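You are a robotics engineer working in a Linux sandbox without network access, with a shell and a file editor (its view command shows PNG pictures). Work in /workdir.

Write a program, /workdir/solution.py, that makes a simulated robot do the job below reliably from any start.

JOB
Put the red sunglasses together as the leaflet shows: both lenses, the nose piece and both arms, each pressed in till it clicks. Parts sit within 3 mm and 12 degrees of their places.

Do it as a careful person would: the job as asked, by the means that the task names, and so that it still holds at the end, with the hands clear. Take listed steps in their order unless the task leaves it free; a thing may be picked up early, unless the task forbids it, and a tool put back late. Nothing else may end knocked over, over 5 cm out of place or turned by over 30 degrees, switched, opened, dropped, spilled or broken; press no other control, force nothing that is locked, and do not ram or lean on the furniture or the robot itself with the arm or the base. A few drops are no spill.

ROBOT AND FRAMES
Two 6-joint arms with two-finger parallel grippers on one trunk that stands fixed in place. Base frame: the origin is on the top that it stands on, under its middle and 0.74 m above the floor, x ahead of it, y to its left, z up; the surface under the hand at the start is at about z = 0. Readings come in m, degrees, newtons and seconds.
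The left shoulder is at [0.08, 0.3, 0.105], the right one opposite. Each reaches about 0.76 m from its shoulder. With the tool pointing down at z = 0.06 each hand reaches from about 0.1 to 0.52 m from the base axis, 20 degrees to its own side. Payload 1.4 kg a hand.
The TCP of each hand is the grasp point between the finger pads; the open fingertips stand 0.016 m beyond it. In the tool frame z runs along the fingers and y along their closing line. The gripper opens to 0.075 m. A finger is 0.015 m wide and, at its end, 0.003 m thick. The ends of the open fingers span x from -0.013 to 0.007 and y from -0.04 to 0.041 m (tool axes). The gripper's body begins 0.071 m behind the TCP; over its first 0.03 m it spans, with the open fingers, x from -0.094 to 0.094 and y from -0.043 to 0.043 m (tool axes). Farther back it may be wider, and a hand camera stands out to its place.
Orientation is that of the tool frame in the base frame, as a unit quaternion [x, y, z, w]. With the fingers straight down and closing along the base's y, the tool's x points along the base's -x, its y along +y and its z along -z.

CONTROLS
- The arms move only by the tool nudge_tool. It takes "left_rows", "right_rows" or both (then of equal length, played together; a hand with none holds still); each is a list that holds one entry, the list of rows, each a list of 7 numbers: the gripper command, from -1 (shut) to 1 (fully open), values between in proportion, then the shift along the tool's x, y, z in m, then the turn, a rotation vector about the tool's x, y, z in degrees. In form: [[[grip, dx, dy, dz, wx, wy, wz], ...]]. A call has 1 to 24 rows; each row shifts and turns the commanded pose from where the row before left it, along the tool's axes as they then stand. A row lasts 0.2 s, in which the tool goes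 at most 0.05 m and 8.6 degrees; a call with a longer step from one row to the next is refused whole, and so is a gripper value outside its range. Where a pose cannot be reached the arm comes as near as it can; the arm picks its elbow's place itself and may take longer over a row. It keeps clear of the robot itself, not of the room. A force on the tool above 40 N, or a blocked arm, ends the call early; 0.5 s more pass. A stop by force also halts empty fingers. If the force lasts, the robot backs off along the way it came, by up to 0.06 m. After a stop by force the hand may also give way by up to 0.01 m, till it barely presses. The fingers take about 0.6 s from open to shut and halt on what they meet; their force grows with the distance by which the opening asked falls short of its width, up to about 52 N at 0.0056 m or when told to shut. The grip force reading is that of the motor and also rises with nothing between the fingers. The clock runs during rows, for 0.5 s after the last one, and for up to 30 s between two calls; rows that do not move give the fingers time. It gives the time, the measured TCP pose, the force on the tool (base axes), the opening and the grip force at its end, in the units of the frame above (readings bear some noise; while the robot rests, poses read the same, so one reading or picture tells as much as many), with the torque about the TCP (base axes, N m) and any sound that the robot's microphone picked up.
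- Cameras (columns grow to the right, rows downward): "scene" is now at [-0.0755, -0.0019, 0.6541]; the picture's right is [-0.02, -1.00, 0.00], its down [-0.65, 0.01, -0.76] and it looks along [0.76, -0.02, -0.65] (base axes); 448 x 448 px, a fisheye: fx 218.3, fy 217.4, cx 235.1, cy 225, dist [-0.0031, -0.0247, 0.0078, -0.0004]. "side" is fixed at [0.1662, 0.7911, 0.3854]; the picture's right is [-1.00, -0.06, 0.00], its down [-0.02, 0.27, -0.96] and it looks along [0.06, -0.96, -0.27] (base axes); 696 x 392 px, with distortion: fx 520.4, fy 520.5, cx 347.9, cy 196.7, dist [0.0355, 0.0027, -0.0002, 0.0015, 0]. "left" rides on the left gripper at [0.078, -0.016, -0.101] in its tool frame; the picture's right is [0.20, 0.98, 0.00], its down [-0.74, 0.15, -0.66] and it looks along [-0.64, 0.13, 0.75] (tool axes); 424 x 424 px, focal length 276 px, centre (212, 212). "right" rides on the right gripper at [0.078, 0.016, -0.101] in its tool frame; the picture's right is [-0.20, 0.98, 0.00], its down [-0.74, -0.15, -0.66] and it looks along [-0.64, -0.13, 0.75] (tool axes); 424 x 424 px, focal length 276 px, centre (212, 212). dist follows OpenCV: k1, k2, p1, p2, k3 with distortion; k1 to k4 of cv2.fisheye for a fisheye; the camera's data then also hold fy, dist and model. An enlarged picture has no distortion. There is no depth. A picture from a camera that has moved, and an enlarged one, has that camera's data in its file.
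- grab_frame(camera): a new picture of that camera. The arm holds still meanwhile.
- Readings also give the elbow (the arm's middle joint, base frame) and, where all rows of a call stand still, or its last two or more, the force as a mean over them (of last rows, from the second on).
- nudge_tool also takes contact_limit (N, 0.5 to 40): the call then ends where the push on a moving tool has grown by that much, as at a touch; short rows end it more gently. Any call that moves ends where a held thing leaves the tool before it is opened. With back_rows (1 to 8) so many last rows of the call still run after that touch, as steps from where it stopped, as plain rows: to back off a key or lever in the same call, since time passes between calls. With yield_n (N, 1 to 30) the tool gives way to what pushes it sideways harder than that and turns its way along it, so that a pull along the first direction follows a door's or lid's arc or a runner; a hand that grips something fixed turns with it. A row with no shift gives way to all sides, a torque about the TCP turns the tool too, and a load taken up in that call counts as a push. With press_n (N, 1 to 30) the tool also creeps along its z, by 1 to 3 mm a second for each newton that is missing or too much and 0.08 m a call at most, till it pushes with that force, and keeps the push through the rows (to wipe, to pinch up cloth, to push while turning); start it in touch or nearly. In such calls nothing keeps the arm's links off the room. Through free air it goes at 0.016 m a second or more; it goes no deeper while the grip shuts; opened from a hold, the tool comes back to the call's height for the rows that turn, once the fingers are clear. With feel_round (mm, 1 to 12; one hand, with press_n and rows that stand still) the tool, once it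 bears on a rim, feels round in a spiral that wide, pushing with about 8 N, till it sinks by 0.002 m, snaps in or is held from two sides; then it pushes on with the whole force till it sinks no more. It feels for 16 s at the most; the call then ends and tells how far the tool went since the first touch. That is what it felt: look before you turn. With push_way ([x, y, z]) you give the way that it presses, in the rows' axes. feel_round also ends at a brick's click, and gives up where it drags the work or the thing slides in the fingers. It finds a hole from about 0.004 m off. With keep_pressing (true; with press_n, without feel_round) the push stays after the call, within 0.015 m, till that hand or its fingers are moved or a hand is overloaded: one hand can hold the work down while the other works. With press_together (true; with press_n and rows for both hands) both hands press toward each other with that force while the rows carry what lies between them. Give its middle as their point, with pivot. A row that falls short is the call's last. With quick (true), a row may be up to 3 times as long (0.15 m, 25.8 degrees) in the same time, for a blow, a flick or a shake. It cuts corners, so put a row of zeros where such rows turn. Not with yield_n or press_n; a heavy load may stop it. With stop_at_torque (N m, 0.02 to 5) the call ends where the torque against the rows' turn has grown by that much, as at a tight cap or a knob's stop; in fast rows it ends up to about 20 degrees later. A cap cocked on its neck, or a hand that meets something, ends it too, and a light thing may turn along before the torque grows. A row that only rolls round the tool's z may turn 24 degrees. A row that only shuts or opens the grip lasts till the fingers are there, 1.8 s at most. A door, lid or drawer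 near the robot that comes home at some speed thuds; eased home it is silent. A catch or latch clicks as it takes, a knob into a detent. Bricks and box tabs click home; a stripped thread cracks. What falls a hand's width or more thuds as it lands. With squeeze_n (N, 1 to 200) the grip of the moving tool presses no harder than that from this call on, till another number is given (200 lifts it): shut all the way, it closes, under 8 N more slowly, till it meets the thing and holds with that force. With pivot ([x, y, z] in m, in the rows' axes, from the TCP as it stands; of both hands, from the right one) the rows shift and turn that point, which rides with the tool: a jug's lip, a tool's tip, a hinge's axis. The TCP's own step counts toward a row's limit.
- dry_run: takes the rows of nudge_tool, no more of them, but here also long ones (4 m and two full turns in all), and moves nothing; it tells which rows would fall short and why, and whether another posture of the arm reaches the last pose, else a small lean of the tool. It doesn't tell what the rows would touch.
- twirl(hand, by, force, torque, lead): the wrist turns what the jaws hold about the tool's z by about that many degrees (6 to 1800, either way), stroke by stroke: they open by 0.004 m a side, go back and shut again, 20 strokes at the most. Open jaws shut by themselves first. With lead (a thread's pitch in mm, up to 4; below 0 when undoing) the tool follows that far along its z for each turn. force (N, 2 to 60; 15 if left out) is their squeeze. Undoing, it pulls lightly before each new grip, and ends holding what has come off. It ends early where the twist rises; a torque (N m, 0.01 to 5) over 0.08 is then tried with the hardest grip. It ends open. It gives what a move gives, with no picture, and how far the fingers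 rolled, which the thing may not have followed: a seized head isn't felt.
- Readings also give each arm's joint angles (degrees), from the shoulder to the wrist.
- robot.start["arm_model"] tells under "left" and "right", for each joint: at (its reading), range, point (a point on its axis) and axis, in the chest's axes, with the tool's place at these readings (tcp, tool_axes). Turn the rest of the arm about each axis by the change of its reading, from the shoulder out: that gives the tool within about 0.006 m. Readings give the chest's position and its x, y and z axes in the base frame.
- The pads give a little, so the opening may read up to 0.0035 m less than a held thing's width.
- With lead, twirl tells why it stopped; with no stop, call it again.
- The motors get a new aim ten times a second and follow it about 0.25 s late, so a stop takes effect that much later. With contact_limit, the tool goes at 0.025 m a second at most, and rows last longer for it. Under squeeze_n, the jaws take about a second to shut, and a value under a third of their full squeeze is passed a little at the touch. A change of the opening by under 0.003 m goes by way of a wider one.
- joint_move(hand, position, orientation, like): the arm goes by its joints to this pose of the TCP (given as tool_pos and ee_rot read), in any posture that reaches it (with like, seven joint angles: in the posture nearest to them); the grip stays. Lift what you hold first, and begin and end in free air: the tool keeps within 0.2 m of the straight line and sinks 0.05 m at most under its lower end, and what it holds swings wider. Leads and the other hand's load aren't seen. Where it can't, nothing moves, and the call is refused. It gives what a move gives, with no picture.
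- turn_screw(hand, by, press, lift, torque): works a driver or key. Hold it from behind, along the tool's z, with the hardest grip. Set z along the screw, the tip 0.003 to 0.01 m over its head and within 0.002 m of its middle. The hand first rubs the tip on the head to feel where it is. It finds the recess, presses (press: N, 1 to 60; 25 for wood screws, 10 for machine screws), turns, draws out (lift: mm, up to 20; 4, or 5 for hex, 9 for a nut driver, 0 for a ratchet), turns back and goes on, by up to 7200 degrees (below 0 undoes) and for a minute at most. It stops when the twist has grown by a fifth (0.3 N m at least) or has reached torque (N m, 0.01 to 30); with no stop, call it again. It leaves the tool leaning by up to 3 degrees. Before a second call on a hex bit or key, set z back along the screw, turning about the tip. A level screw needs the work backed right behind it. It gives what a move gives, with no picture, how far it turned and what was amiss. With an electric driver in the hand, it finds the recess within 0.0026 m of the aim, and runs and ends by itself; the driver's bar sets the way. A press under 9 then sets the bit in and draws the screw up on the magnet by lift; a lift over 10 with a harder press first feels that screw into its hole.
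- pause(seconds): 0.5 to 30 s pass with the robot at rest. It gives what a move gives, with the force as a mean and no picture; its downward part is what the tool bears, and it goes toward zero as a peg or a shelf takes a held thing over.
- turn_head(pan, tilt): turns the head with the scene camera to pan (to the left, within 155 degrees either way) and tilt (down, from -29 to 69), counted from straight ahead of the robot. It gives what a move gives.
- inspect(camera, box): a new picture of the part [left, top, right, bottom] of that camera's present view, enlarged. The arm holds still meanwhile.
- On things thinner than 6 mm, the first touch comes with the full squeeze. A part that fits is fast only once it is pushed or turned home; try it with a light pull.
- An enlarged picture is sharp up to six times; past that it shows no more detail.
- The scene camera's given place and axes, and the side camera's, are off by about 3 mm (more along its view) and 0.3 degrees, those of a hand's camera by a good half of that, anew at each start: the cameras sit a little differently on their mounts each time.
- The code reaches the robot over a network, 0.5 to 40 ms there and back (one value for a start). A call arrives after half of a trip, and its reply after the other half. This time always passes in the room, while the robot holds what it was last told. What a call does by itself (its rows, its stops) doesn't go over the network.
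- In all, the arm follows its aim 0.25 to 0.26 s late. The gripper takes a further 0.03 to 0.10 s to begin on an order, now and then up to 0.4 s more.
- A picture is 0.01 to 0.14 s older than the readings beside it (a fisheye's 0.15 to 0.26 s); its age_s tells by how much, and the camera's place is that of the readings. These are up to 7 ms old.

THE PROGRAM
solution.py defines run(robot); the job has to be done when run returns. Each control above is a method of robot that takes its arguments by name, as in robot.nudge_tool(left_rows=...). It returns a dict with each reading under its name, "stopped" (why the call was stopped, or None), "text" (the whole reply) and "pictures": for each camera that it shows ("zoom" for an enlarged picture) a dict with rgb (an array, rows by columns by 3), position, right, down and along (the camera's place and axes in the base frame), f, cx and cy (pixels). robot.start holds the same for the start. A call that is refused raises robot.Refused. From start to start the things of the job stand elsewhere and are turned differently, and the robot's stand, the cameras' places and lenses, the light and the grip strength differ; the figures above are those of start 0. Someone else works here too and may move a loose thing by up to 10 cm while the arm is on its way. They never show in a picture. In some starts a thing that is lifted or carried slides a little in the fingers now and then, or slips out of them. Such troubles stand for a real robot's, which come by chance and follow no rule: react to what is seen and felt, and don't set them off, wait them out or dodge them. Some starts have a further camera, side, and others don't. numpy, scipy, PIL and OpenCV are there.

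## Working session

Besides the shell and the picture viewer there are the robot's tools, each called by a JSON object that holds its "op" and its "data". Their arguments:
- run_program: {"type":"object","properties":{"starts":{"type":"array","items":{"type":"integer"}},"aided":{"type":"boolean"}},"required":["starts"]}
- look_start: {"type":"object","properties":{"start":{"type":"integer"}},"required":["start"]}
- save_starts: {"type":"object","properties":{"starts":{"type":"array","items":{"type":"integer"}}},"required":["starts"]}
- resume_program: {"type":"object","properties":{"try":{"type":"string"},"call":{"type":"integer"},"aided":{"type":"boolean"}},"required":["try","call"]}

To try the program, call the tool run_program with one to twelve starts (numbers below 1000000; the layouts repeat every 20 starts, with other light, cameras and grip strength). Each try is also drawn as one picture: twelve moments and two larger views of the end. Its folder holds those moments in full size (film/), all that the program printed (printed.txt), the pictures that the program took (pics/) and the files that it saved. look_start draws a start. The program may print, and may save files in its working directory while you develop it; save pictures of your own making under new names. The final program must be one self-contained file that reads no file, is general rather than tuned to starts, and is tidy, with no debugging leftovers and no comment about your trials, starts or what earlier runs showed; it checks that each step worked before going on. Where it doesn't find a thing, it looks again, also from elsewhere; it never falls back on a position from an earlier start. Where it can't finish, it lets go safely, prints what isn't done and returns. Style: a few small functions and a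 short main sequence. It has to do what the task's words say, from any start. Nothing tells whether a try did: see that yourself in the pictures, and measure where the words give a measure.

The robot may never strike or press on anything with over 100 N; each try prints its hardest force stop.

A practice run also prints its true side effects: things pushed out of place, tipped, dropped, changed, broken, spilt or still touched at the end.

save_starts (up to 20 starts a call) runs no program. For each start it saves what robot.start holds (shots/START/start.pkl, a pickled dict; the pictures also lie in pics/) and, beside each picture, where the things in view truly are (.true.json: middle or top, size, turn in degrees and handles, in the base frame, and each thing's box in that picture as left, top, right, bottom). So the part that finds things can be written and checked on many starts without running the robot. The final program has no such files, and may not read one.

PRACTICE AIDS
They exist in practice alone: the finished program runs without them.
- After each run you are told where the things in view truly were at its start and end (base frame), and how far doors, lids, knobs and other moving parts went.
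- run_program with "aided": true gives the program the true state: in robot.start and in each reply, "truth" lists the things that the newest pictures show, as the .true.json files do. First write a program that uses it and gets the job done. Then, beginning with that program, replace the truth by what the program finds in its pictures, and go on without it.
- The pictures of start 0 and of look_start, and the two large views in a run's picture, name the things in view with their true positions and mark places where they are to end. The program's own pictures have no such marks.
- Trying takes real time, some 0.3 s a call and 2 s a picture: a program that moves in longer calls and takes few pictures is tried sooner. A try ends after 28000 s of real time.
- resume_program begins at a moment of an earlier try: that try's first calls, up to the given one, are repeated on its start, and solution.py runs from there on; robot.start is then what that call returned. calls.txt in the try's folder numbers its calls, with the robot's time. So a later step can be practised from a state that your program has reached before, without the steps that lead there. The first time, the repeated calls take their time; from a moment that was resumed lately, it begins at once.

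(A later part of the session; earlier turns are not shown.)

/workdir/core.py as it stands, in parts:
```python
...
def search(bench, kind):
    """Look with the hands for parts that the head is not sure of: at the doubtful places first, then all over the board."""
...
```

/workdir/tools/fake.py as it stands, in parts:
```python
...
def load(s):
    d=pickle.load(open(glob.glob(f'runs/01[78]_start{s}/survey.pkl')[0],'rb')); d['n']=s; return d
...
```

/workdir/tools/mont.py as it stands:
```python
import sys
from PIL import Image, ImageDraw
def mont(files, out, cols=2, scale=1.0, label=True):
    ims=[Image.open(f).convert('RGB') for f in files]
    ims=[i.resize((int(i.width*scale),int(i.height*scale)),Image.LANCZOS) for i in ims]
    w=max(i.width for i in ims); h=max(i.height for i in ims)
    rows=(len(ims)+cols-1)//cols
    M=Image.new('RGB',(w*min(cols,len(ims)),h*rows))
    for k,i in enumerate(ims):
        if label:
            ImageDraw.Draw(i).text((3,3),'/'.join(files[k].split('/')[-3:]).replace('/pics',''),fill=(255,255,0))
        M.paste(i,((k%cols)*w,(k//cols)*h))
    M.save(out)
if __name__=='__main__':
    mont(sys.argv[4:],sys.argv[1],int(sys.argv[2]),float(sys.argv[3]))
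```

{"op": "run_program", "data": {"starts": [100,101,102,103,104,105,106,107,108,109,110,111]}}

```text
start 100: the program ran to its end; ended at 303 s after 257 calls; force stops 0; side effects: none; picture: runs/036_start100/film.png
truly, at the start (base frame, m): dark lens middle [0.194, 0.07, 0.024], turned -90.0 degrees; sunglasses arm middle [0.297, 0.062, 0.08], turned -90.0 degrees; dark lens middle [0.194, -0.23, 0.024], turned -90.0 degrees; sunglasses arm middle [0.297, -0.218, 0.08], turned -90.0 degrees; nose piece middle [0.322, -0.156, 0.015], turned -29.0 degrees; green work board middle [0.284, -0.08, 0.019], turned -90.0 degrees; sunglasses frame middle [0.224, -0.08, 0.016], turned -90.0 degrees; leaflet middle [0.58, -0.054, 0.133], turned -90.0 degrees; folded grey t-shirt middle [0.1, 0.598, 0.029], turned -89.0 degrees; folded grey t-shirt middle [0.107, 0.601, 0.009], turned -91.0 degrees
truly, at the end (base frame, m): dark lens middle [0.223, -0.045, 0.012], turned -91.0 degrees; sunglasses arm middle [0.223, -0.011, 0.081], turned -90.0 degrees; dark lens middle [0.224, -0.114, 0.012], turned -90.0 degrees; sunglasses arm middle [0.225, -0.148, 0.081], turned -90.0 degrees; nose piece middle [0.224, -0.08, 0.021], turned -90.0 degrees; green work board middle [0.284, -0.08, 0.019], turned -90.0 degrees; leaflet middle [0.58, -0.054, 0.133], turned -90.0 degrees; sunglasses frame middle [0.223, -0.08, 0.016], turned -90.0 degrees; folded grey t-shirt middle [0.1, 0.598, 0.029], turned -89.0 degrees
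Setback: the nose piece is not where it was.
calls 257 t 302.7 cpu 26

start 101: the program ran to its end; ended at 327 s after 291 calls; force stops 0; side effects: none; picture: runs/036_start101/film.png
truly, at the start (base frame, m): dark lens middle [0.244, 0.12, 0.024], turned -90.0 degrees; sunglasses arm middle [0.347, 0.112, 0.08], turned -90.0 degrees; dark lens middle [0.244, -0.18, 0.024], turned -90.0 degrees; sunglasses arm middle [0.347, -0.168, 0.08], turned -90.0 degrees; nose piece middle [0.334, 0.031, 0.015], turned 95.0 degrees; green work board middle [0.334, -0.03, 0.019], turned -90.0 degrees; leaflet middle [0.618, -0.068, 0.133], turned -90.0 degrees; sunglasses frame middle [0.274, -0.03, 0.016], turned -90.0 degrees; folded grey t-shirt middle [0.15, 0.648, 0.029], turned -89.0 degrees
truly, at the end (base frame, m): dark lens middle [0.274, 0.004, 0.012], turned -90.0 degrees; sunglasses arm middle [0.274, 0.038, 0.081], turned -90.0 degrees; dark lens middle [0.274, -0.065, 0.012], turned 90.0 degrees; sunglasses arm middle [0.274, -0.099, 0.081], turned -90.0 degrees; nose piece middle [0.275, -0.03, 0.021], turned -92.0 degrees; green work board middle [0.334, -0.03, 0.019], turned -90.0 degrees; leaflet middle [0.618, -0.068, 0.133], turned -90.0 degrees; sunglasses frame middle [0.274, -0.031, 0.016], turned -90.0 degrees
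calls 291 t 326.9 cpu 26

start 102: the program ran to its end; ended at 305 s after 275 calls; force stops 0; side effects: none; picture: runs/036_start102/film.png
truly, at the start (base frame, m): dark lens middle [0.194, 0.07, 0.024], turned -90.0 degrees; sunglasses arm middle [0.297, 0.062, 0.08], turned -90.0 degrees; dark lens middle [0.194, -0.23, 0.024], turned -90.0 degrees; sunglasses arm middle [0.297, -0.218, 0.08], turned -90.0 degrees; nose piece middle [0.305, -0.306, 0.015], turned -146.0 degrees; green work board middle [0.284, -0.08, 0.019], turned -90.0 degrees; leaflet middle [0.57, -0.064, 0.133], turned -92.0 degrees; sunglasses frame middle [0.224, -0.08, 0.016], turned -90.0 degrees; folded grey t-shirt middle [0.1, 0.598, 0.029], turned -89.0 degrees; folded grey t-shirt middle [0.107, 0.601, 0.009], turned -91.0 degrees
truly, at the end (base frame, m): dark lens middle [0.223, -0.045, 0.012], turned -89.0 degrees; sunglasses arm middle [0.223, -0.011, 0.081], turned -90.0 degrees; dark lens middle [0.223, -0.114, 0.012], turned -91.0 degrees; sunglasses arm middle [0.224, -0.148, 0.081], turned -90.0 degrees; nose piece middle [0.224, -0.079, 0.021], turned -90.0 degrees; green work board middle [0.284, -0.08, 0.019], turned -90.0 degrees; leaflet middle [0.57, -0.064, 0.133], turned -92.0 degrees; sunglasses frame middle [0.223, -0.079, 0.016], turned -90.0 degrees; folded grey t-shirt middle [0.1, 0.598, 0.029], turned -89.0 degrees
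Setback: the nose piece is not where it was.
calls 275 t 305.1 cpu 29

start 103: the program ran to its end; ended at 351 s after 311 calls; force stops 0; side effects: none; picture: runs/036_start103/film.png
truly, at the start (base frame, m): dark lens middle [0.244, 0.22, 0.024], turned -90.0 degrees; sunglasses arm middle [0.347, 0.212, 0.08], turned -90.0 degrees; dark lens middle [0.244, -0.08, 0.024], turned -90.0 degrees; sunglasses arm middle [0.347, -0.068, 0.08], turned -90.0 degrees; nose piece middle [0.064, 0.056, 0.007], turned -128.0 degrees; green work board middle [0.334, 0.07, 0.019], turned -90.0 degrees; sunglasses frame middle [0.274, 0.07, 0.016], turned -90.0 degrees; leaflet middle [0.635, 0.065, 0.133], turned -89.0 degrees
truly, at the end (base frame, m): dark lens middle [0.273, 0.105, 0.012], turned -90.0 degrees; sunglasses arm middle [0.274, 0.139, 0.081], turned -90.0 degrees; dark lens middle [0.273, 0.036, 0.012], turned -91.0 degrees; sunglasses arm middle [0.274, 0.002, 0.081], turned -90.0 degrees; nose piece middle [0.274, 0.071, 0.021], turned -90.0 degrees; green work board middle [0.334, 0.07, 0.019], turned -90.0 degrees; sunglasses frame middle [0.273, 0.071, 0.016], turned -90.0 degrees; leaflet middle [0.635, 0.065, 0.133], turned -89.0 degrees
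calls 311 t 350.7 cpu 27

start 104: the program ran to its end; ended at 356 s after 329 calls; force stops 0; side effects: none; picture: runs/036_start104/film.png
truly, at the start (base frame, m): dark lens middle [0.244, 0.22, 0.024], turned -90.0 degrees; sunglasses arm middle [0.347, 0.212, 0.08], turned -90.0 degrees; dark lens middle [0.244, -0.08, 0.024], turned -90.0 degrees; sunglasses arm middle [0.347, -0.068, 0.08], turned -90.0 degrees; nose piece middle [0.39, -0.159, 0.015], turned -42.0 degrees; green work board middle [0.334, 0.07, 0.019], turned -90.0 degrees; sunglasses frame middle [0.274, 0.07, 0.016], turned -90.0 degrees; leaflet middle [0.631, 0.044, 0.133], turned -88.0 degrees
truly, at the end (base frame, m): dark lens middle [0.273, 0.104, 0.012], turned -89.0 degrees; sunglasses arm middle [0.273, 0.138, 0.081], turned -90.0 degrees; dark lens middle [0.274, 0.035, 0.012], turned -89.0 degrees; sunglasses arm middle [0.275, 0.001, 0.081], turned -89.0 degrees; nose piece middle [0.274, 0.07, 0.021], turned -90.0 degrees; green work board middle [0.334, 0.07, 0.019], turned -90.0 degrees; sunglasses frame middle [0.273, 0.07, 0.016], turned -89.0 degrees; leaflet middle [0.631, 0.044, 0.133], turned -88.0 degrees
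Setback: the nose piece could not be lined up.
calls 329 t 356.4 cpu 34

start 105: the program ran to its end; ended at 404 s after 358 calls; force stops 0; side effects: none; picture: runs/036_start105/film.png
truly, at the start (base frame, m): dark lens middle [0.244, 0.17, 0.024], turned -90.0 degrees; sunglasses arm middle [0.347, 0.162, 0.08], turned -90.0 degrees; dark lens middle [0.244, -0.13, 0.024], turned -90.0 degrees; sunglasses arm middle [0.347, -0.118, 0.08], turned -90.0 degrees; nose piece middle [0.414, 0.052, 0.015], turned 126.0 degrees; leaflet middle [0.627, 0.129, 0.133], turned -92.0 degrees; green work board middle [0.334, 0.02, 0.019], turned -90.0 degrees; sunglasses frame middle [0.274, 0.02, 0.016], turned -90.0 degrees
truly, at the end (base frame, m): dark lens middle [0.274, 0.054, 0.012], turned -89.0 degrees; sunglasses arm middle [0.274, 0.088, 0.081], turned -89.0 degrees; dark lens middle [0.274, -0.015, 0.012], turned -91.0 degrees; sunglasses arm middle [0.274, -0.049, 0.081], turned -90.0 degrees; nose piece middle [0.274, 0.02, 0.021], turned -90.0 degrees; leaflet middle [0.627, 0.129, 0.133], turned -92.0 degrees; green work board middle [0.334, 0.02, 0.019], turned -90.0 degrees; sunglasses frame middle [0.274, 0.02, 0.016], turned -90.0 degrees
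Setback: the lens slipped out.
calls 358 t 404.1 cpu 37

start 106: the program ran to its end; ended at 352 s after 317 calls; force stops 0; side effects: none; picture: runs/036_start106/film.png
truly, at the start (base frame, m): dark lens middle [0.244, 0.12, 0.024], turned -90.0 degrees; sunglasses arm middle [0.347, 0.112, 0.08], turned -90.0 degrees; dark lens middle [0.244, -0.18, 0.024], turned -90.0 degrees; sunglasses arm middle [0.347, -0.168, 0.08], turned -90.0 degrees; nose piece middle [0.417, 0.093, 0.015], turned 151.0 degrees; green work board middle [0.334, -0.03, 0.019], turned -90.0 degrees; sunglasses frame middle [0.274, -0.03, 0.016], turned -90.0 degrees; leaflet middle [0.628, -0.026, 0.133], turned -87.0 degrees; folded grey t-shirt middle [0.15, 0.648, 0.029], turned -89.0 degrees
truly, at the end (base frame, m): dark lens middle [0.275, 0.005, 0.012], turned -89.0 degrees; sunglasses arm middle [0.276, 0.039, 0.081], turned -89.0 degrees; dark lens middle [0.276, -0.064, 0.012], turned -90.0 degrees; sunglasses arm middle [0.277, -0.098, 0.081], turned -90.0 degrees; nose piece middle [0.276, -0.03, 0.021], turned -89.0 degrees; green work board middle [0.334, -0.03, 0.019], turned -90.0 degrees; sunglasses frame middle [0.275, -0.03, 0.016], turned -90.0 degrees; leaflet middle [0.628, -0.026, 0.133], turned -87.0 degrees
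Setback: the left hand was stopped.
Setback: no way to take the left lens.
calls 317 t 351.5 cpu 41

start 107: the program ran to its end; ended at 287 s after 251 calls; force stops 0; side effects: none; picture: runs/036_start107/film.png
truly, at the start (base frame, m): dark lens middle [0.244, 0.17, 0.024], turned -90.0 degrees; sunglasses arm middle [0.347, 0.162, 0.08], turned -90.0 degrees; dark lens middle [0.244, -0.13, 0.024], turned -90.0 degrees; sunglasses arm middle [0.347, -0.118, 0.08], turned -90.0 degrees; nose piece middle [0.396, -0.176, 0.015], turned -179.0 degrees; green work board middle [0.334, 0.02, 0.019], turned -90.0 degrees; sunglasses frame middle [0.274, 0.02, 0.016], turned -90.0 degrees; leaflet middle [0.617, -0.024, 0.133], turned -89.0 degrees
truly, at the end (base frame, m): dark lens middle [0.274, 0.055, 0.012], turned -89.0 degrees; sunglasses arm middle [0.274, 0.089, 0.081], turned -89.0 degrees; dark lens middle [0.274, -0.014, 0.012], turned -89.0 degrees; sunglasses arm middle [0.275, -0.048, 0.081], turned -89.0 degrees; nose piece middle [0.275, 0.021, 0.021], turned -90.0 degrees; green work board middle [0.334, 0.02, 0.019], turned -90.0 degrees; sunglasses frame middle [0.274, 0.021, 0.016], turned -89.0 degrees; leaflet middle [0.617, -0.024, 0.133], turned -89.0 degrees
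calls 251 t 286.7 cpu 23

start 108: the program ran to its end; ended at 305 s after 270 calls; force stops 0; side effects: none; picture: runs/036_start108/film.png
truly, at the start (base frame, m): dark lens middle [0.194, 0.12, 0.024], turned -90.0 degrees; sunglasses arm middle [0.297, 0.112, 0.08], turned -90.0 degrees; dark lens middle [0.194, -0.18, 0.024], turned -90.0 degrees; sunglasses arm middle [0.297, -0.168, 0.08], turned -90.0 degrees; nose piece middle [0.14, 0.156, 0.015], turned 101.0 degrees; leaflet middle [0.571, 0.095, 0.133], turned -89.0 degrees; green work board middle [0.284, -0.03, 0.019], turned -90.0 degrees; sunglasses frame middle [0.224, -0.03, 0.016], turned -90.0 degrees
truly, at the end (base frame, m): dark lens middle [0.223, 0.004, 0.012], turned -90.0 degrees; sunglasses arm middle [0.224, 0.038, 0.081], turned -90.0 degrees; dark lens middle [0.224, -0.065, 0.012], turned -90.0 degrees; sunglasses arm middle [0.225, -0.099, 0.081], turned -90.0 degrees; nose piece middle [0.224, -0.031, 0.021], turned -91.0 degrees; leaflet middle [0.571, 0.095, 0.133], turned -89.0 degrees; green work board middle [0.284, -0.03, 0.019], turned -90.0 degrees; sunglasses frame middle [0.224, -0.031, 0.016], turned -90.0 degrees
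Setback: the right hand was stopped.
calls 270 t 305.4 cpu 27

start 109: the program ran to its end; ended at 314 s after 275 calls; force stops 0; side effects: none; picture: runs/036_start109/film.png
truly, at the start (base frame, m): dark lens middle [0.194, 0.17, 0.024], turned -90.0 degrees; sunglasses arm middle [0.297, 0.162, 0.08], turned -90.0 degrees; dark lens middle [0.194, -0.13, 0.024], turned -90.0 degrees; sunglasses arm middle [0.297, -0.118, 0.08], turned -90.0 degrees; nose piece middle [0.346, 0.186, 0.015], turned -154.0 degrees; leaflet middle [0.58, -0.068, 0.133], turned -89.0 degrees; green work board middle [0.284, 0.02, 0.019], turned -90.0 degrees; sunglasses frame middle [0.224, 0.02, 0.016], turned -90.0 degrees
truly, at the end (base frame, m): dark lens middle [0.224, 0.054, 0.012], turned -89.0 degrees; sunglasses arm middle [0.224, 0.088, 0.081], turned -90.0 degrees; dark lens middle [0.224, -0.015, 0.012], turned -90.0 degrees; sunglasses arm middle [0.224, -0.049, 0.081], turned -89.0 degrees; nose piece middle [0.224, 0.019, 0.021], turned -90.0 degrees; leaflet middle [0.58, -0.068, 0.133], turned -89.0 degrees; green work board middle [0.284, 0.02, 0.019], turned -90.0 degrees; sunglasses frame middle [0.224, 0.019, 0.016], turned -90.0 degrees
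calls 275 t 314.4 cpu 27

start 110: the program ran to its end; ended at 330 s after 291 calls; force stops 0; side effects: none; picture: runs/036_start110/film.png
truly, at the start (base frame, m): dark lens middle [0.244, 0.17, 0.024], turned -90.0 degrees; sunglasses arm middle [0.347, 0.162, 0.08], turned -90.0 degrees; dark lens middle [0.244, -0.13, 0.024], turned -90.0 degrees; sunglasses arm middle [0.347, -0.118, 0.08], turned -90.0 degrees; nose piece middle [0.296, -0.153, 0.015], turned 92.0 degrees; green work board middle [0.334, 0.02, 0.019], turned -90.0 degrees; sunglasses frame middle [0.274, 0.02, 0.016], turned -90.0 degrees; leaflet middle [0.627, 0.05, 0.133], turned -91.0 degrees
truly, at the end (base frame, m): dark lens middle [0.272, 0.054, 0.012], turned -90.0 degrees; sunglasses arm middle [0.273, 0.088, 0.081], turned -90.0 degrees; dark lens middle [0.273, -0.015, 0.012], turned -90.0 degrees; sunglasses arm middle [0.274, -0.049, 0.081], turned -90.0 degrees; nose piece middle [0.273, 0.02, 0.021], turned -91.0 degrees; green work board middle [0.334, 0.02, 0.019], turned -90.0 degrees; leaflet middle [0.627, 0.05, 0.133], turned -91.0 degrees; sunglasses frame middle [0.272, 0.019, 0.016], turned -90.0 degrees
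calls 291 t 329.9 cpu 27

start 111: the program ran to its end; ended at 338 s after 277 calls; force stops 0; side effects: none; picture: runs/036_start111/film.png
truly, at the start (base frame, m): dark lens middle [0.244, 0.12, 0.024], turned -90.0 degrees; sunglasses arm middle [0.347, 0.112, 0.08], turned -90.0 degrees; dark lens middle [0.244, -0.18, 0.024], turned -90.0 degrees; sunglasses arm middle [0.347, -0.168, 0.08], turned -90.0 degrees; nose piece middle [0.156, -0.057, 0.01], turned 167.0 degrees; green work board middle [0.334, -0.03, 0.019], turned -90.0 degrees; sunglasses frame middle [0.274, -0.03, 0.016], turned -90.0 degrees; leaflet middle [0.617, 0.028, 0.133], turned -90.0 degrees; folded grey t-shirt middle [0.15, 0.648, 0.029], turned -89.0 degrees
truly, at the end (base frame, m): dark lens middle [0.272, 0.005, 0.012], turned -89.0 degrees; sunglasses arm middle [0.273, 0.039, 0.081], turned -90.0 degrees; dark lens middle [0.273, -0.064, 0.012], turned -90.0 degrees; sunglasses arm middle [0.274, -0.098, 0.081], turned -89.0 degrees; nose piece middle [0.273, -0.03, 0.021], turned -89.0 degrees; green work board middle [0.334, -0.03, 0.019], turned -90.0 degrees; sunglasses frame middle [0.273, -0.03, 0.016], turned -89.0 degrees; leaflet middle [0.617, 0.028, 0.133], turned -90.0 degrees
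calls 277 t 338.5 cpu 36
```

```bash
cd /workdir; for s in 106 108; do echo "== $s"; grep -B9 -A9 "was stopped" runs/036_start$s/log.txt | cut -c1-260; done; echo == 106; grep -B4 -A8 "no way" runs/036_start106/log.txt | cut -c1-220
```

```text
== 106
   023_load l q0.70 [ 0.16 -0.7   1.62] [-4.5  0.1  0.5]
[53 t59] sight_load False err [-1.52  0.57  7.85] [0.4 0.1 0.1] held [-0.11 -0.6   0.06] [-0.7  0.5 -1. ]
   025_load l q0.68 [ 0.1  -0.09 -0.08] [ 0.   0.1 -0. ]
   026_load l q0.69 [ 0.09 -0.81 -0.22] [-0.8  0.6 -0.5]
   027_load l q0.69 [ 0.09 -0.81 -0.22] [-0.8  0.6 -0.5]
   028_load l q0.75 [ 0.24 -0.71  0.69] [-2.2  0.3  0.6]
   029_load l q0.69 [ 0.09 -0.81 -0.22] [-0.8  0.6 -0.6]
[55 t61] sight_load False err [-0.51  0.26  5.5 ] [ 0.  -0.1  0.3] held [-0.11 -0.6   0.06] [-0.7  0.5 -1. ]
[58] !! nudge_tool stopped in row 6 (left hand): the held thing left the tool; the commanded pose is now the measured one [] [-0.4, 0.7, 0.9] [0.7, 0.0, 0.0]
Setback: the left hand was stopped.
[58 t65] back_off 
[69] survey frame [275. -29.   8.] 1; arm [354. 109.  12.] 0; arm [ 355. -169.   12.] -1; lens [ 244. -178.   22.] 1; nose piece [411.  86.   8.] -123 hints [('lens', array([275.,   5.,  10.]))]
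[69 t72] fit_part  left lens
[72 t82] go_and_watch left [261.8  62.6  64. ] [-179.8   10.1   90. ]
   030_frame l q0.93 [-0.76 -0.64 -1.22] [-0.2  1.   0. ]
   032_close lens q0.85 [275.1   1.6   8.6] [  1.2   1.3 179.3]
   033_close lens q0.32 [267.1  -5.7  11.4] [  1.  -13.5  77.6]
[74 t82] look_closely lens [ 244.  -178.4   22. ] [0.1 0.1 1.2]; nose piece [411.4  85.7   8. ] [   0.   -0. -123.]; lens [275.1   1.6   8.6] [  1.2   1.3 179.3]
Setback: no way to take the left lens.
== 108
   050_load r q0.58 [-0.09 -2.35  0.97] [9.5 0.4 0.9]
[89 t102] sight_load False err [-1.48 -0.75  8.22] [-0.7  0.2 -0.5] held [-0.28 -0.13  0.73] [ 0.1 -0.3  0.1]
   052_load r q0.65 [0.33 0.1  0.44] [0.5 0.  0.1]
   053_load r q0.76 [0.3  0.31 0.64] [1.8 0.2 0.3]
   054_load r q0.77 [0.3  0.32 0.64] [1.8 0.2 0.3]
   055_load r q0.77 [0.3  0.31 0.64] [1.8 0.2 0.3]
   056_load r q0.77 [0.3  0.32 0.64] [1.8 0.2 0.3]
[91 t104] sight_load True err [-0.24  0.42  6.62] [1.6 1.1 0.1] held [0.3  0.31 0.64] [1.8 0.2 0.3]
[94] !! nudge_tool stopped in row 3 (right hand): the held thing left the tool; the commanded pose is now the measured one [] [0.0, 0.2, 0.1] [0.6, 0.5, 0.3]
Setback: the right hand was stopped.
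[94 t108] back_off 
[106] survey frame [227. -30.   8.] -0; arm [ 307. -172.   12.] 0; arm [308. 111.  12.] 0; nose piece [138.  84.   8.] 138 hints [('lens', array([227., -65.,  10.]))]
[106 t117] fit_part  right lens
[108 t124] go_and_watch right [199.8 -94.8  80.4] [-179.5   -9.4 -119.7]
   057_frame r q0.93 [-2.07 -0.87  0.24] [ 0.1  0.7 -0.2]
   059_close lens q0.96 [226.6 -64.7  11.3] [-0.   0.3 -0.6]
[110 t124] look_closely nose piece [137.9  84.3   8. ] [ -0.   -0.  138.3]; lens [226.6 -64.7  11.3] [-0.   0.3 -0.6]
   060_frame r q1.00 [-1.43  1.19  0.35] [ 0.3  0.4 -0.2]
[118] !! nudge_tool None ['heard: snap'] [-0.3, 0.9, 1.3] [-1.1, -2.1, 6.2]
== 106
   030_frame l q0.93 [-0.76 -0.64 -1.22] [-0.2  1.   0. ]
   032_close lens q0.85 [275.1   1.6   8.6] [  1.2   1.3 179.3]
   033_close lens q0.32 [267.1  -5.7  11.4] [  1.  -13.5  77.6]
[74 t82] look_closely lens [ 244.  -178.4   22. ] [0.1 0.1 1.2]; nose piece [411.4  85.7   8. ] [   0.   -0. -123.]; lens [275.1   1.6   8.6] [  1.2   1.3 179.3]
Setback: no way to take the left lens.
[74 t82] back_off 
[84] survey frame [275. -29.   8.] 1; arm [354. 109.  12.] 0; arm [ 355. -169.   12.] -1; lens [ 244. -178.   22.] 1; nose piece [412.  85.   8.] -120 hints [('lens', array([275.,   5.,  10.]))]
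[84 t93] fit_part  left lens
[87 t104] go_and_watch left [261.6  62.9  63.9] [179.9  10.3  90.2]
   034_frame l q0.92 [-0.2  -0.92 -0.23] [-0.4  0.9 -0.3]
   036_close lens q0.83 [274.6   1.8   8.2] [-0.5 -0.2  0.7]
   037_close lens q0.29 [266.6  -5.3  11.6] [  1.6 -13.9  78.8]
[89 t104] look_closely lens [ 244.  -178.4   22. ] [0.1 0.1 1. ]; nose piece [411.7  85.3   8. ] [   0.    -0.  -120.3]; lens [274.6   1.8   8.2] [-0.5 -0.2  0.7]
```

```bash
cd /workdir && awk '/fit_part  nose/{f=1} f' runs/036_start104/log.txt | grep "sight_load\|Setback\|take\|clicks\|go_and" | cut -c1-200 | head -30
```

```text
[137 t155] take w 13.5 held [ 0.34  0.23 -0.33] [ 0.2 -0.2  0.1]
[144 t166] go_and_watch left [234.4 285.9 110.7] [179.7  24.6  89.8]
[146 t166] sight_load True err [25.08 -2.66 40.78] [0.5 0.6 0.2] held [1.82 0.01 0.05] [0.  2.  0.1]
[149 t169] sight_load True err [-1.83  0.65  7.11] [-0.  -2.7 -0.4] held [ 1.66 -0.13 -1.4 ] [-0.  -1.2 -0.1]
[152 t172] sight_load True err [-1.3   2.08 12.03] [ 0.1  3.8 -0.8] held [0.34 0.16 0.05] [-0.   3.7 -0.8]
[155 t174] sight_load True err [ 0.27 -0.3   5.26] [ 0.  -3.9  0.8] held [ 1.18 -0.05 -0.79] [-0.  -1.1 -0. ]
[158 t176] sight_load True err [-0.03 -0.21 10.71] [-0.1  3.4  0.1] held [0.3  0.04 0.05] [-0.2  3.1  0.1]
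[161 t179] sight_load True err [-1.42  0.4   5.83] [-0.1  0.8  0.3] held [ 0.21  0.09 -0.12] [-0.1  3.1  0.1]
[164 t181] sight_load True err [0.7  0.3  7.56] [-0.2 -3.5 -0.3] held [ 0.95 -0.06 -0.65] [-0.1 -0.4  0.1]
[167 t183] sight_load True err [ 1.79 -0.22 11.08] [0.1 1.9 0.1] held [0.56 0.06 0.21] [-0.2  2.4 -0. ]
[170 t186] sight_load True err [-2.22  0.92  6.33] [-0.   0.6  0.1] held [ 0.34  0.09 -0.05] [-0.2  2.3 -0. ]
[173 t188] sight_load True err [ 0.41 -0.02  7.36] [ 0.1 -3.1 -0.1] held [ 0.91 -0.12 -0.53] [-0.1 -0.9 -0.1]
[176 t190] sight_load True err [ 1.26  0.35 10.72] [ 0.2  2.1 -0.3] held [0.08 0.08 0.33] [-0.1  2.  -0.2]
[179 t192] sight_load True err [-1.96  0.5   7.04] [-0.2  0.7 -0.1] held [0.08 0.11 0.18] [-0.1  2.  -0.2]
[182 t195] sight_load False err [-0.16  0.33  6.53] [ 0.4 -0.   0.1] held [0.08 0.11 0.18] [-0.1  2.  -0.2]
Setback: the nose piece could not be lined up.
[203 t222] go_and_watch left [200.4 227.  113.1] [-179.6   24.7  104.7]
[205 t222] sight_load True err [22.27 -2.06 37.56] [-0.4 -2.1 -0. ] held [2.26 0.03 0.02] [-0.3  1.2  0. ]
[208 t226] sight_load False err [-1.37 -0.85 10.23] [ 0.1 -0.   0.1] held [2.26 0.03 0.02] [-0.3  1.2  0. ]
[211 t228] sight_load True err [-0.92  0.59  9.75] [ 0.5 -3.1  0.5] held [ 1.07 -0.18 -0.79] [-0.1 -1.7  0.4]
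[214 t230] sight_load False err [-0.73 -0.02  7.17] [-0.2  0.1 -0.2] held [ 1.07 -0.18 -0.79] [-0.1 -1.7  0.4]
[217 t233] sight_load False err [0.28 0.18 7.28] [-0.1  0.1 -0.2] held [ 1.07 -0.18 -0.79] [-0.1 -1.7  0.4]
[219 t236] clicks 5 True heard: snap F [-1.8, -3.2, 2.8] [279.8  73.2  32.7] [179.8  -2.3 179.4]
[248 t270] take w 5.1 held [-0.2  -0.02 -0.77] [-0.1  0.1 -0.1]
[254 t278] go_and_watch right [254.7 -27.9 133.6] [179.9  24.8 -89.7]
[256 t278] sight_load True err [ 3.64 -1.37 27.12] [ 0.1 -0.4 -0.5] held [1.04 0.01 0.49] [-0.1  2.3 -0.7]
[259 t281] sight_load True err [-1.11  1.28 12.69] [0.4 0.5 0.1] held [0.82 0.08 0.42] [-0.1  2.5 -0.7]
[262 t283] sight_load True err [-0.62  1.1  11.13] [-0.1  0.3  0.3] held [0.76 0.07 0.35] [-0.1  2.6 -0.7]
[265 t285] sight_load True err [-1.08 -0.5  11.52] [-0.1  0.2 -0. ] held [0.65 0.09 0.33] [-0.1  2.8 -0.8]
[268 t287] sight_load True err [-0.34 -0.15 11.74] [-0.1  0.2 -0. ] held [0.67 0.1  0.27] [-0.1  2.8 -0.8]
```

```bash
cd /workdir && awk '/fit_part  nose/{f=1} f' runs/036_start104/log.txt | grep "_load" | cut -c1-120 | sed -n '1,32p'
```

```text
   087_load r q0.66 [ 0.04 -0.01  0.84] [-0.   0.4 -0. ]
   088_load r q0.75 [1.82 0.01 0.05] [0.  2.  0.1]
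   089_load r q0.75 [1.82 0.01 0.05] [0.  2.  0.1]
   090_load r q0.75 [1.82 0.01 0.05] [0.  2.  0.1]
   091_load r q0.75 [1.82 0.01 0.05] [0.  2.  0.1]
[146 t166] sight_load True err [25.08 -2.66 40.78] [0.5 0.6 0.2] held [1.82 0.01 0.05] [0.  2.  0.1]
   094_load r q0.79 [-0.78  0.07 -0.64] [ 0. -0. -0.]
   095_load r q0.95 [ 1.66 -0.13 -1.4 ] [-0.  -1.2 -0.1]
   096_load r q0.95 [ 1.65 -0.13 -1.41] [-0.  -1.  -0.1]
   097_load r q0.95 [ 1.65 -0.13 -1.41] [-0.1 -1.  -0.1]
   098_load r q0.95 [ 1.65 -0.13 -1.41] [-0.  -1.  -0.1]
[149 t169] sight_load True err [-1.83  0.65  7.11] [-0.  -2.7 -0.4] held [ 1.66 -0.13 -1.4 ] [-0.  -1.2 -0.1]
   101_load r q0.58 [ 0.05 -0.02 -0.12] [-0. -0. -0.]
   102_load r q0.80 [0.34 0.16 0.05] [-0.   3.7 -0.8]
   103_load r q0.82 [0.33 0.16 0.05] [-0.   3.7 -0.8]
   104_load r q0.80 [0.34 0.16 0.05] [-0.   3.7 -0.8]
   105_load r q0.82 [0.33 0.16 0.05] [-0.   3.7 -0.8]
[152 t172] sight_load True err [-1.3   2.08 12.03] [ 0.1  3.8 -0.8] held [0.34 0.16 0.05] [-0.   3.7 -0.8]
   108_load r q0.72 [-0.24 -0.13 -0.15] [-0. -0.  0.]
   109_load r q0.77 [ 1.18 -0.05 -0.79] [-0.  -1.1 -0. ]
   110_load r q0.77 [ 1.17 -0.05 -0.79] [-0. -1. -0.]
   111_load r q0.77 [ 1.17 -0.05 -0.8 ] [-0. -1. -0.]
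   112_load r q0.77 [ 1.17 -0.05 -0.8 ] [-0. -1. -0.]
[155 t174] sight_load True err [ 0.27 -0.3   5.26] [ 0.  -3.9  0.8] held [ 1.18 -0.05 -0.79] [-0.  -1.1 -0. ]
   115_load r q0.60 [ 0.01 -0.06 -0.01] [-0. -0.  0.]
   116_load r q0.79 [0.3  0.04 0.05] [-0.2  3.1  0.1]
   117_load r q0.79 [0.3  0.05 0.04] [-0.2  3.2  0.1]
   118_load r q0.79 [0.3  0.05 0.04] [-0.2  3.1  0.1]
   119_load r q0.76 [0.35 0.04 0.07] [-0.2  3.   0.1]
[158 t176] sight_load True err [-0.03 -0.21 10.71] [-0.1  3.4  0.1] held [0.3  0.04 0.05] [-0.2  3.1  0.1]
   122_load r q0.82 [-0.08  0.05 -0.17] [ 0. -0. -0.]
   123_load r q0.74 [ 1.39 -0.13 -0.96] [ 0.  -1.9 -0.1]
```

```bash
cd /workdir/runs/036_start104 && python3 ../../tools/mont.py /tmp/m.png 2 0.95 095_load.jpg 101_load.jpg 102_load.jpg 109_load.jpg
```

```text
(no output)
```

View /tmp/m.png

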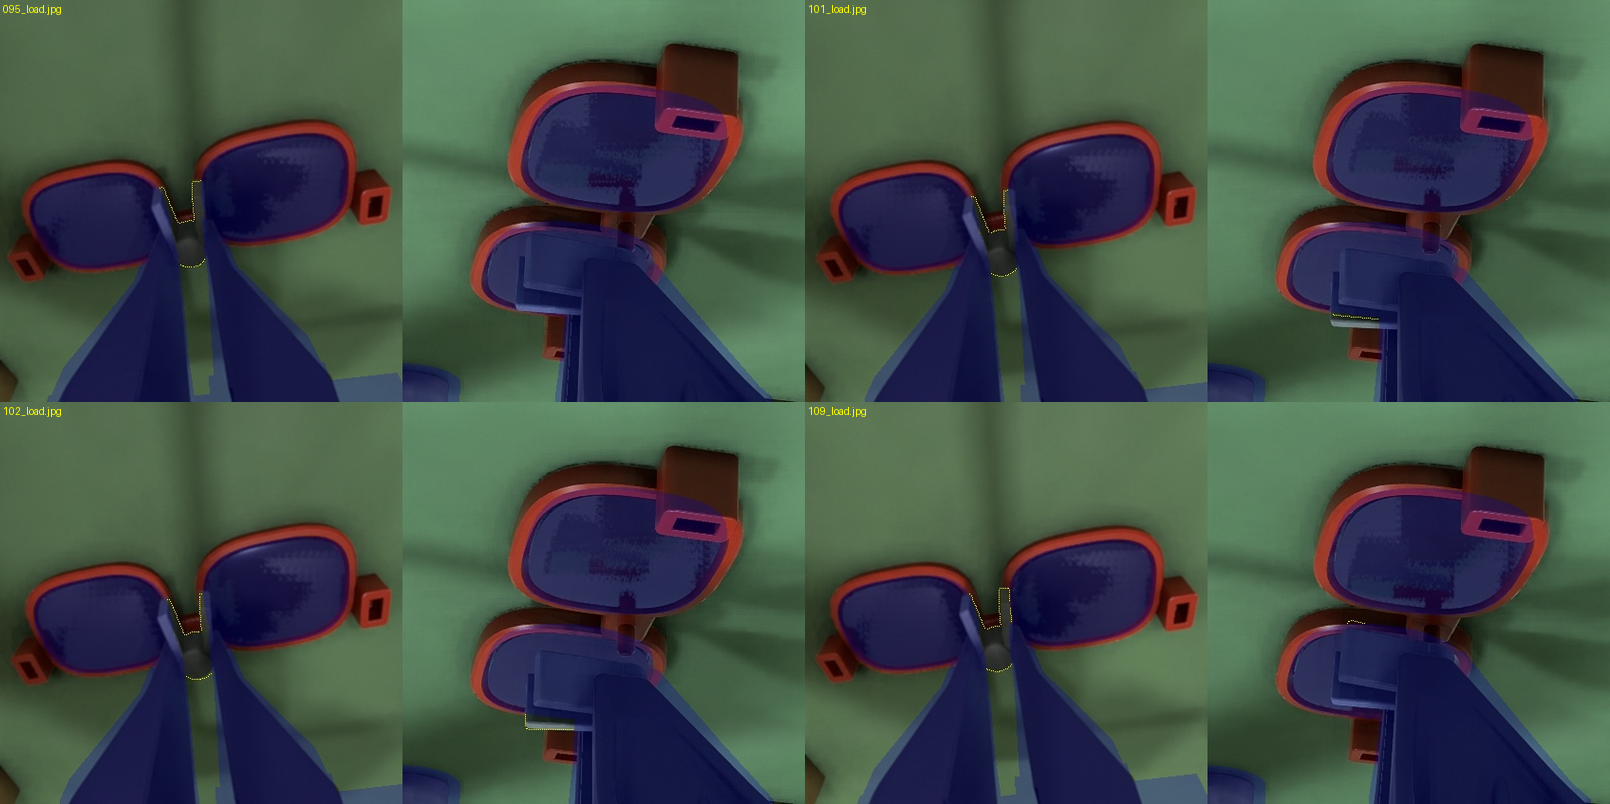

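```bash
cd /workdir && cat > tools/held.py <<'EOF'
import re,sys,glob,numpy as np
for f in sorted(glob.glob(f'/workdir/runs/{sys.argv[1]}_*/log.txt')):
    part=None; out=[]; H=[]
    def flush():
        if len(H)>1:
            A=np.array(H); d=np.abs(A-A[0]); 
            if np.linalg.norm(d[:,:3],axis=1).max()>2.2 or d[:,3:].max()>4.5: print(f.split('/')[-2],part,' | '.join(f"{a[0]:.1f},{a[2]:.1f},{a[4]:.0f}" for a in A))
    for l in open(f):
        if 'fit_part' in l: flush(); H=[]; part=l.split('fit_part')[1].strip()
        m=re.search(r'held \[(.*?)\] \[(.*?)\]',l)
        if m: H.append([float(x) for x in (m[1]+' '+m[2]).split()])
    flush()
EOF
for r in 028 030 036; do python3 tools/held.py $r; done
```

```text
028_start40 left arm -0.3,-1.0,-0 | 1.8,-0.7,2 | 1.5,-0.9,2 | 1.5,-1.1,2 | 1.6,-1.2,3 | 1.4,-1.2,3 | 1.4,-1.3,3 | 1.4,-1.3,3 | 1.5,-1.3,3 | 1.4,-1.3,3
028_start42 left lens 0.1,0.9,-0 | 0.2,0.0,-1 | 0.3,-0.3,-1 | -0.0,0.9,-1 | 0.1,0.9,-1 | 0.2,0.8,-2
028_start42 nose piece -0.3,0.1,0 | -2.2,1.6,-0 | -1.3,0.6,2 | -1.3,0.6,2 | -1.3,0.6,2 | -1.3,0.6,2 | -1.3,0.6,2
028_start44 right lens -0.7,0.4,-0 | -0.1,0.0,-0 | 0.1,-1.7,-0 | 0.1,-1.8,-0 | 0.1,-1.8,-0
028_start44 nose piece 0.3,-1.7,0 | 1.1,0.2,4 | -0.7,0.6,1 | -0.7,0.6,1 | -0.7,0.6,1
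028_start44 right arm 0.6,-0.3,0 | 1.3,2.9,2 | 0.3,3.0,2 | 0.4,2.9,2 | 0.5,2.8,2 | 0.5,2.7,2 | 0.6,2.6,2
028_start45 left lens 0.6,0.1,-0 | 0.0,-0.2,0 | 0.1,-0.2,0 | 0.3,-3.3,0
028_start45 right arm 0.3,0.6,-0 | 2.4,3.9,3 | 1.3,3.8,3 | 1.4,3.5,3 | 1.4,3.2,3 | 1.5,3.0,3 | 1.5,2.6,3 | 1.6,2.6,3 | 1.3,2.8,3 | 1.4,2.8,3 | 1.3,2.9,3 | 1.4,2.7,3
028_start46 right lens -0.8,-0.1,0 | -0.0,-2.9,-0 | 0.1,-0.8,-0 | 0.3,-1.3,-0 | 0.3,-1.3,-0 | -0.0,-1.2,-0 | -0.0,-1.2,-0
028_start47 right arm -1.0,-1.0,0 | -0.4,1.1,3 | -1.2,1.0,3 | -1.3,0.9,3 | -1.2,0.8,3 | -1.0,0.7,3 | -1.0,0.6,3 | -1.1,0.5,3 | -1.1,0.5,3
028_start48 nose piece 0.8,-0.2,-1 | 2.6,2.1,-1 | 2.6,2.1,-1 | 2.6,2.1,-1 | 2.6,2.1,-1 | 2.2,2.0,-1 | 2.2,2.0,-1 | 2.2,2.0,-1 | 0.2,1.0,3 | 0.2,1.0,3 | 0.2,1.0,3
028_start48 left arm 0.0,0.2,-0 | 2.3,0.6,3 | 1.8,0.5,3 | 1.9,0.4,3 | 1.8,0.6,3 | 1.9,0.5,3 | 1.9,0.4,3 | 1.8,0.6,3 | 1.9,0.5,3 | 1.8,0.5,3
028_start48 right arm -1.1,-0.5,0 | 0.9,1.7,3 | -0.0,1.7,3 | -0.1,1.6,3 | 0.0,1.6,3
028_start50 nose piece -0.3,0.1,0 | -4.2,0.9,4 | -4.2,0.9,4 | -4.2,0.9,4 | -4.2,0.9,4
028_start50 right arm -0.2,-0.2,0 | 0.6,2.0,3 | -0.6,1.9,3 | -0.6,1.7,3 | -0.5,1.6,3 | -0.4,1.4,2
028_start51 left lens -0.4,0.6,-0 | -0.1,0.5,-0 | -0.0,-0.7,-0 | -0.0,-0.7,-0 | -0.0,-0.7,-0
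028_start52 nose piece 0.5,0.3,-0 | -0.3,-0.3,6 | -0.3,-0.3,6 | -0.3,-0.3,6 | -0.3,1.1,0
028_start52 right arm -1.4,-0.2,0 | -1.0,2.4,3 | -1.9,2.4,3 | -1.8,2.3,3
028_start53 nose piece 0.2,-0.1,0 | -1.2,1.7,-1 | -1.2,1.7,-1 | -1.2,1.7,-1
028_start53 left arm -2.2,-0.2,0 | -0.5,1.1,3 | -1.0,1.0,3 | -0.9,0.8,3 | -1.1,0.6,3 | -1.0,0.5,3
030_start51 left lens 0.0,0.2,-0 | -0.1,-0.8,0 | -0.1,-2.2,0 | -0.2,-1.8,0 | -0.1,-1.8,0 | -0.2,-1.8,0
030_start51 left arm 1.1,0.0,-0 | 2.4,1.9,2 | 1.8,1.9,2 | 1.7,1.9,2 | 1.6,1.9,2 | 1.7,1.9,2 | 1.6,1.9,2
030_start51 right arm 0.2,0.5,0 | 2.9,0.8,2 | 2.2,0.6,3 | 2.2,0.6,3 | 2.3,0.6,3 | 2.2,0.7,3 | 2.2,0.7,3
030_start65 right arm 0.4,-0.1,-0 | 1.5,1.9,3 | 0.5,1.7,3 | 0.2,1.6,3 | 0.3,1.5,3 | 0.6,1.4,3
030_start70 nose piece -0.1,-0.6,0 | -1.9,0.4,2 | -2.7,0.7,3 | -2.7,0.7,3
036_start101 left arm 0.4,0.1,-0 | 2.3,1.0,3 | 0.6,1.2,3 | 0.4,1.2,3 | 0.4,1.2,2 | 0.5,1.2,2 | 0.6,1.2,2 | 0.8,1.1,2 | 0.9,1.1,2 | 0.9,1.1,2 | 0.8,1.0,2 | 1.0,0.9,2
036_start101 right arm -0.1,-0.3,0 | 0.2,2.1,5 | -1.1,2.2,5 | -1.2,2.2,5 | -1.2,2.2,5 | -0.8,2.0,4
036_start102 right arm 0.1,-0.1,-0 | 1.3,1.5,4 | 0.5,1.8,5 | 0.5,1.7,5 | 0.6,1.7,5
036_start103 right arm -0.1,-0.6,-0 | -0.3,1.4,3 | -1.0,1.5,3 | -1.1,1.4,2 | -0.9,1.3,2 | -0.9,1.2,2 | -0.8,1.1,2 | -1.1,1.0,2 | -0.8,1.1,2 | -0.9,1.1,2
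036_start104 right arm 0.1,-0.9,0 | 1.6,2.3,3 | 0.8,2.1,3 | 0.9,2.0,3 | 0.9,1.9,2 | 1.1,1.7,2 | 1.1,1.6,2
036_start105 left lens 0.7,-3.6,-0 | -0.5,0.2,-0 | 0.0,-1.6,0 | 0.1,-1.8,0 | 0.1,-1.8,0
036_start105 left arm -0.4,-0.6,0 | 2.0,0.0,3 | 1.3,-0.1,3 | 1.3,-0.1,3 | 1.3,-0.2,3 | 1.4,-0.3,3
036_start106 right arm -1.3,-0.2,0 | 0.3,2.0,4 | -0.5,1.9,4 | -0.4,1.8,4 | -0.4,1.7,4 | -0.3,1.6,4 | -0.6,1.4,4 | -0.6,1.4,5 | -0.4,1.5,4 | -0.7,1.4,5 | -0.4,1.6,4 | -0.5,1.6,4
036_start107 right arm 1.8,1.0,-0 | 2.9,2.4,3 | 1.4,2.3,3 | 1.4,2.2,3 | 1.6,2.2,2
036_start108 nose piece 0.3,1.0,-0 | 0.6,1.7,0 | 0.7,-1.1,-3 | 0.7,-1.1,-3 | 0.6,-1.2,-3 | -1.0,1.1,1
036_start109 left lens 0.7,0.2,-0 | 0.1,0.2,-0 | 0.3,-1.1,0
036_start109 right arm 1.0,-0.9,-0 | 2.1,1.2,3 | 1.7,1.1,3 | 1.4,1.0,4 | 1.4,0.9,4
036_start110 nose piece 0.6,0.1,0 | -1.5,1.2,-0 | -1.5,1.2,-0 | -1.5,1.2,-0 | -1.6,1.6,-0 | -1.6,1.6,-0 | -1.6,1.6,-0 | -1.6,1.6,-0 | -1.6,1.6,-0 | -1.9,1.0,1 | -1.9,1.0,1 | -1.9,1.0,1 | -1.9,1.0,1 | -1.9,1.0,1
036_start110 right arm -1.2,-2.0,0 | 0.3,0.1,4 | -0.9,-0.1,4 | -0.8,-0.3,4 | -1.1,-0.6,3
036_start111 right arm 0.9,-0.2,-0 | 1.1,1.2,5 | 0.3,1.4,5 | 0.6,1.3,5 | 0.3,1.4,5
```

```bash
cd /workdir && ls runs/036_start104/pics | sed -n '95,104p'; python3 - <<'EOF'
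import sys; sys.path.insert(0,'/workdir')
import json; print(json.load(open('/workdir/runs/036_start104/pics/'+sorted(__import__('os').listdir('/workdir/runs/036_start104/pics'))[100].replace('.png','.json'))))
EOF
cat dbg.py
```

```text
178_zoom.json
178_zoom.png
179_zoom.json
179_zoom.png
182_zoom.json
182_zoom.png
183_zoom.json
183_zoom.png
185_zoom.json
185_zoom.png
{'position': [0.2244, 0.3979, 0.1684], 'right': [0.9804, 0.1596, -0.1161], 'down': [0.1694, -0.3779, 0.9102], 'along': [0.1014, -0.912, -0.3975], 'f': 1646.2, 'cx': 167.2, 'cy': 244.8, 'age_s': 0.03}
from core import *
import pickle
np.set_printoptions(precision=2,suppress=True,linewidth=200)
def fmt(m):
    return f"{np.round(m[:3,3]*1000,1)} {np.round(Rotation.from_matrix(m[:3,:3]).as_euler('xyz',degrees=True),1)}"
def off(a,b):
    o=offset(a,b); return f"{np.round(o[:3]*1000,2)} {np.round(np.degrees(o[3:]),1)}"
def overlay(view,items,scale=1.5):
    im=cv2.resize(view.picture['rgb'],None,fx=scale,fy=scale,interpolation=cv2.INTER_CUBIC)
    for (shape,m),col in zip(items,[(255,255,0),(0,255,255),(255,0,255),(255,255,255)]*3):
        try: P,_=view.outline(shape,m,2)
        except IndexError: continue
        for u in (view.pixels(place(m,P))+.5)*scale-.5: im[int(round(u[1])),int(round(u[0]))]=col
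    return im
def keep(name,view,items,scale=1.5):
    cv2.imwrite(name+'.png',overlay(view,items,scale)[...,::-1])
def say(h,tag=''):
    r=h.reply; extra=[l for l in r['text'].split('\n') if not l.startswith(('t:','left_','right_','chest','head','left joints','right joints'))]
    print(tag,r['t'],fmt(h.pose),'F',r[h.name+'_ft_force'],'w',round(h.width,1),r[h.name+'_gripper_force'],extra)
def truth(reply,name):
    return [pose(np.array([*t['centre'][:2],t['foot_top_z'][0]]))@turn('z',t['yaw']+90) for t in reply['truth'] if t['name']==name]
```

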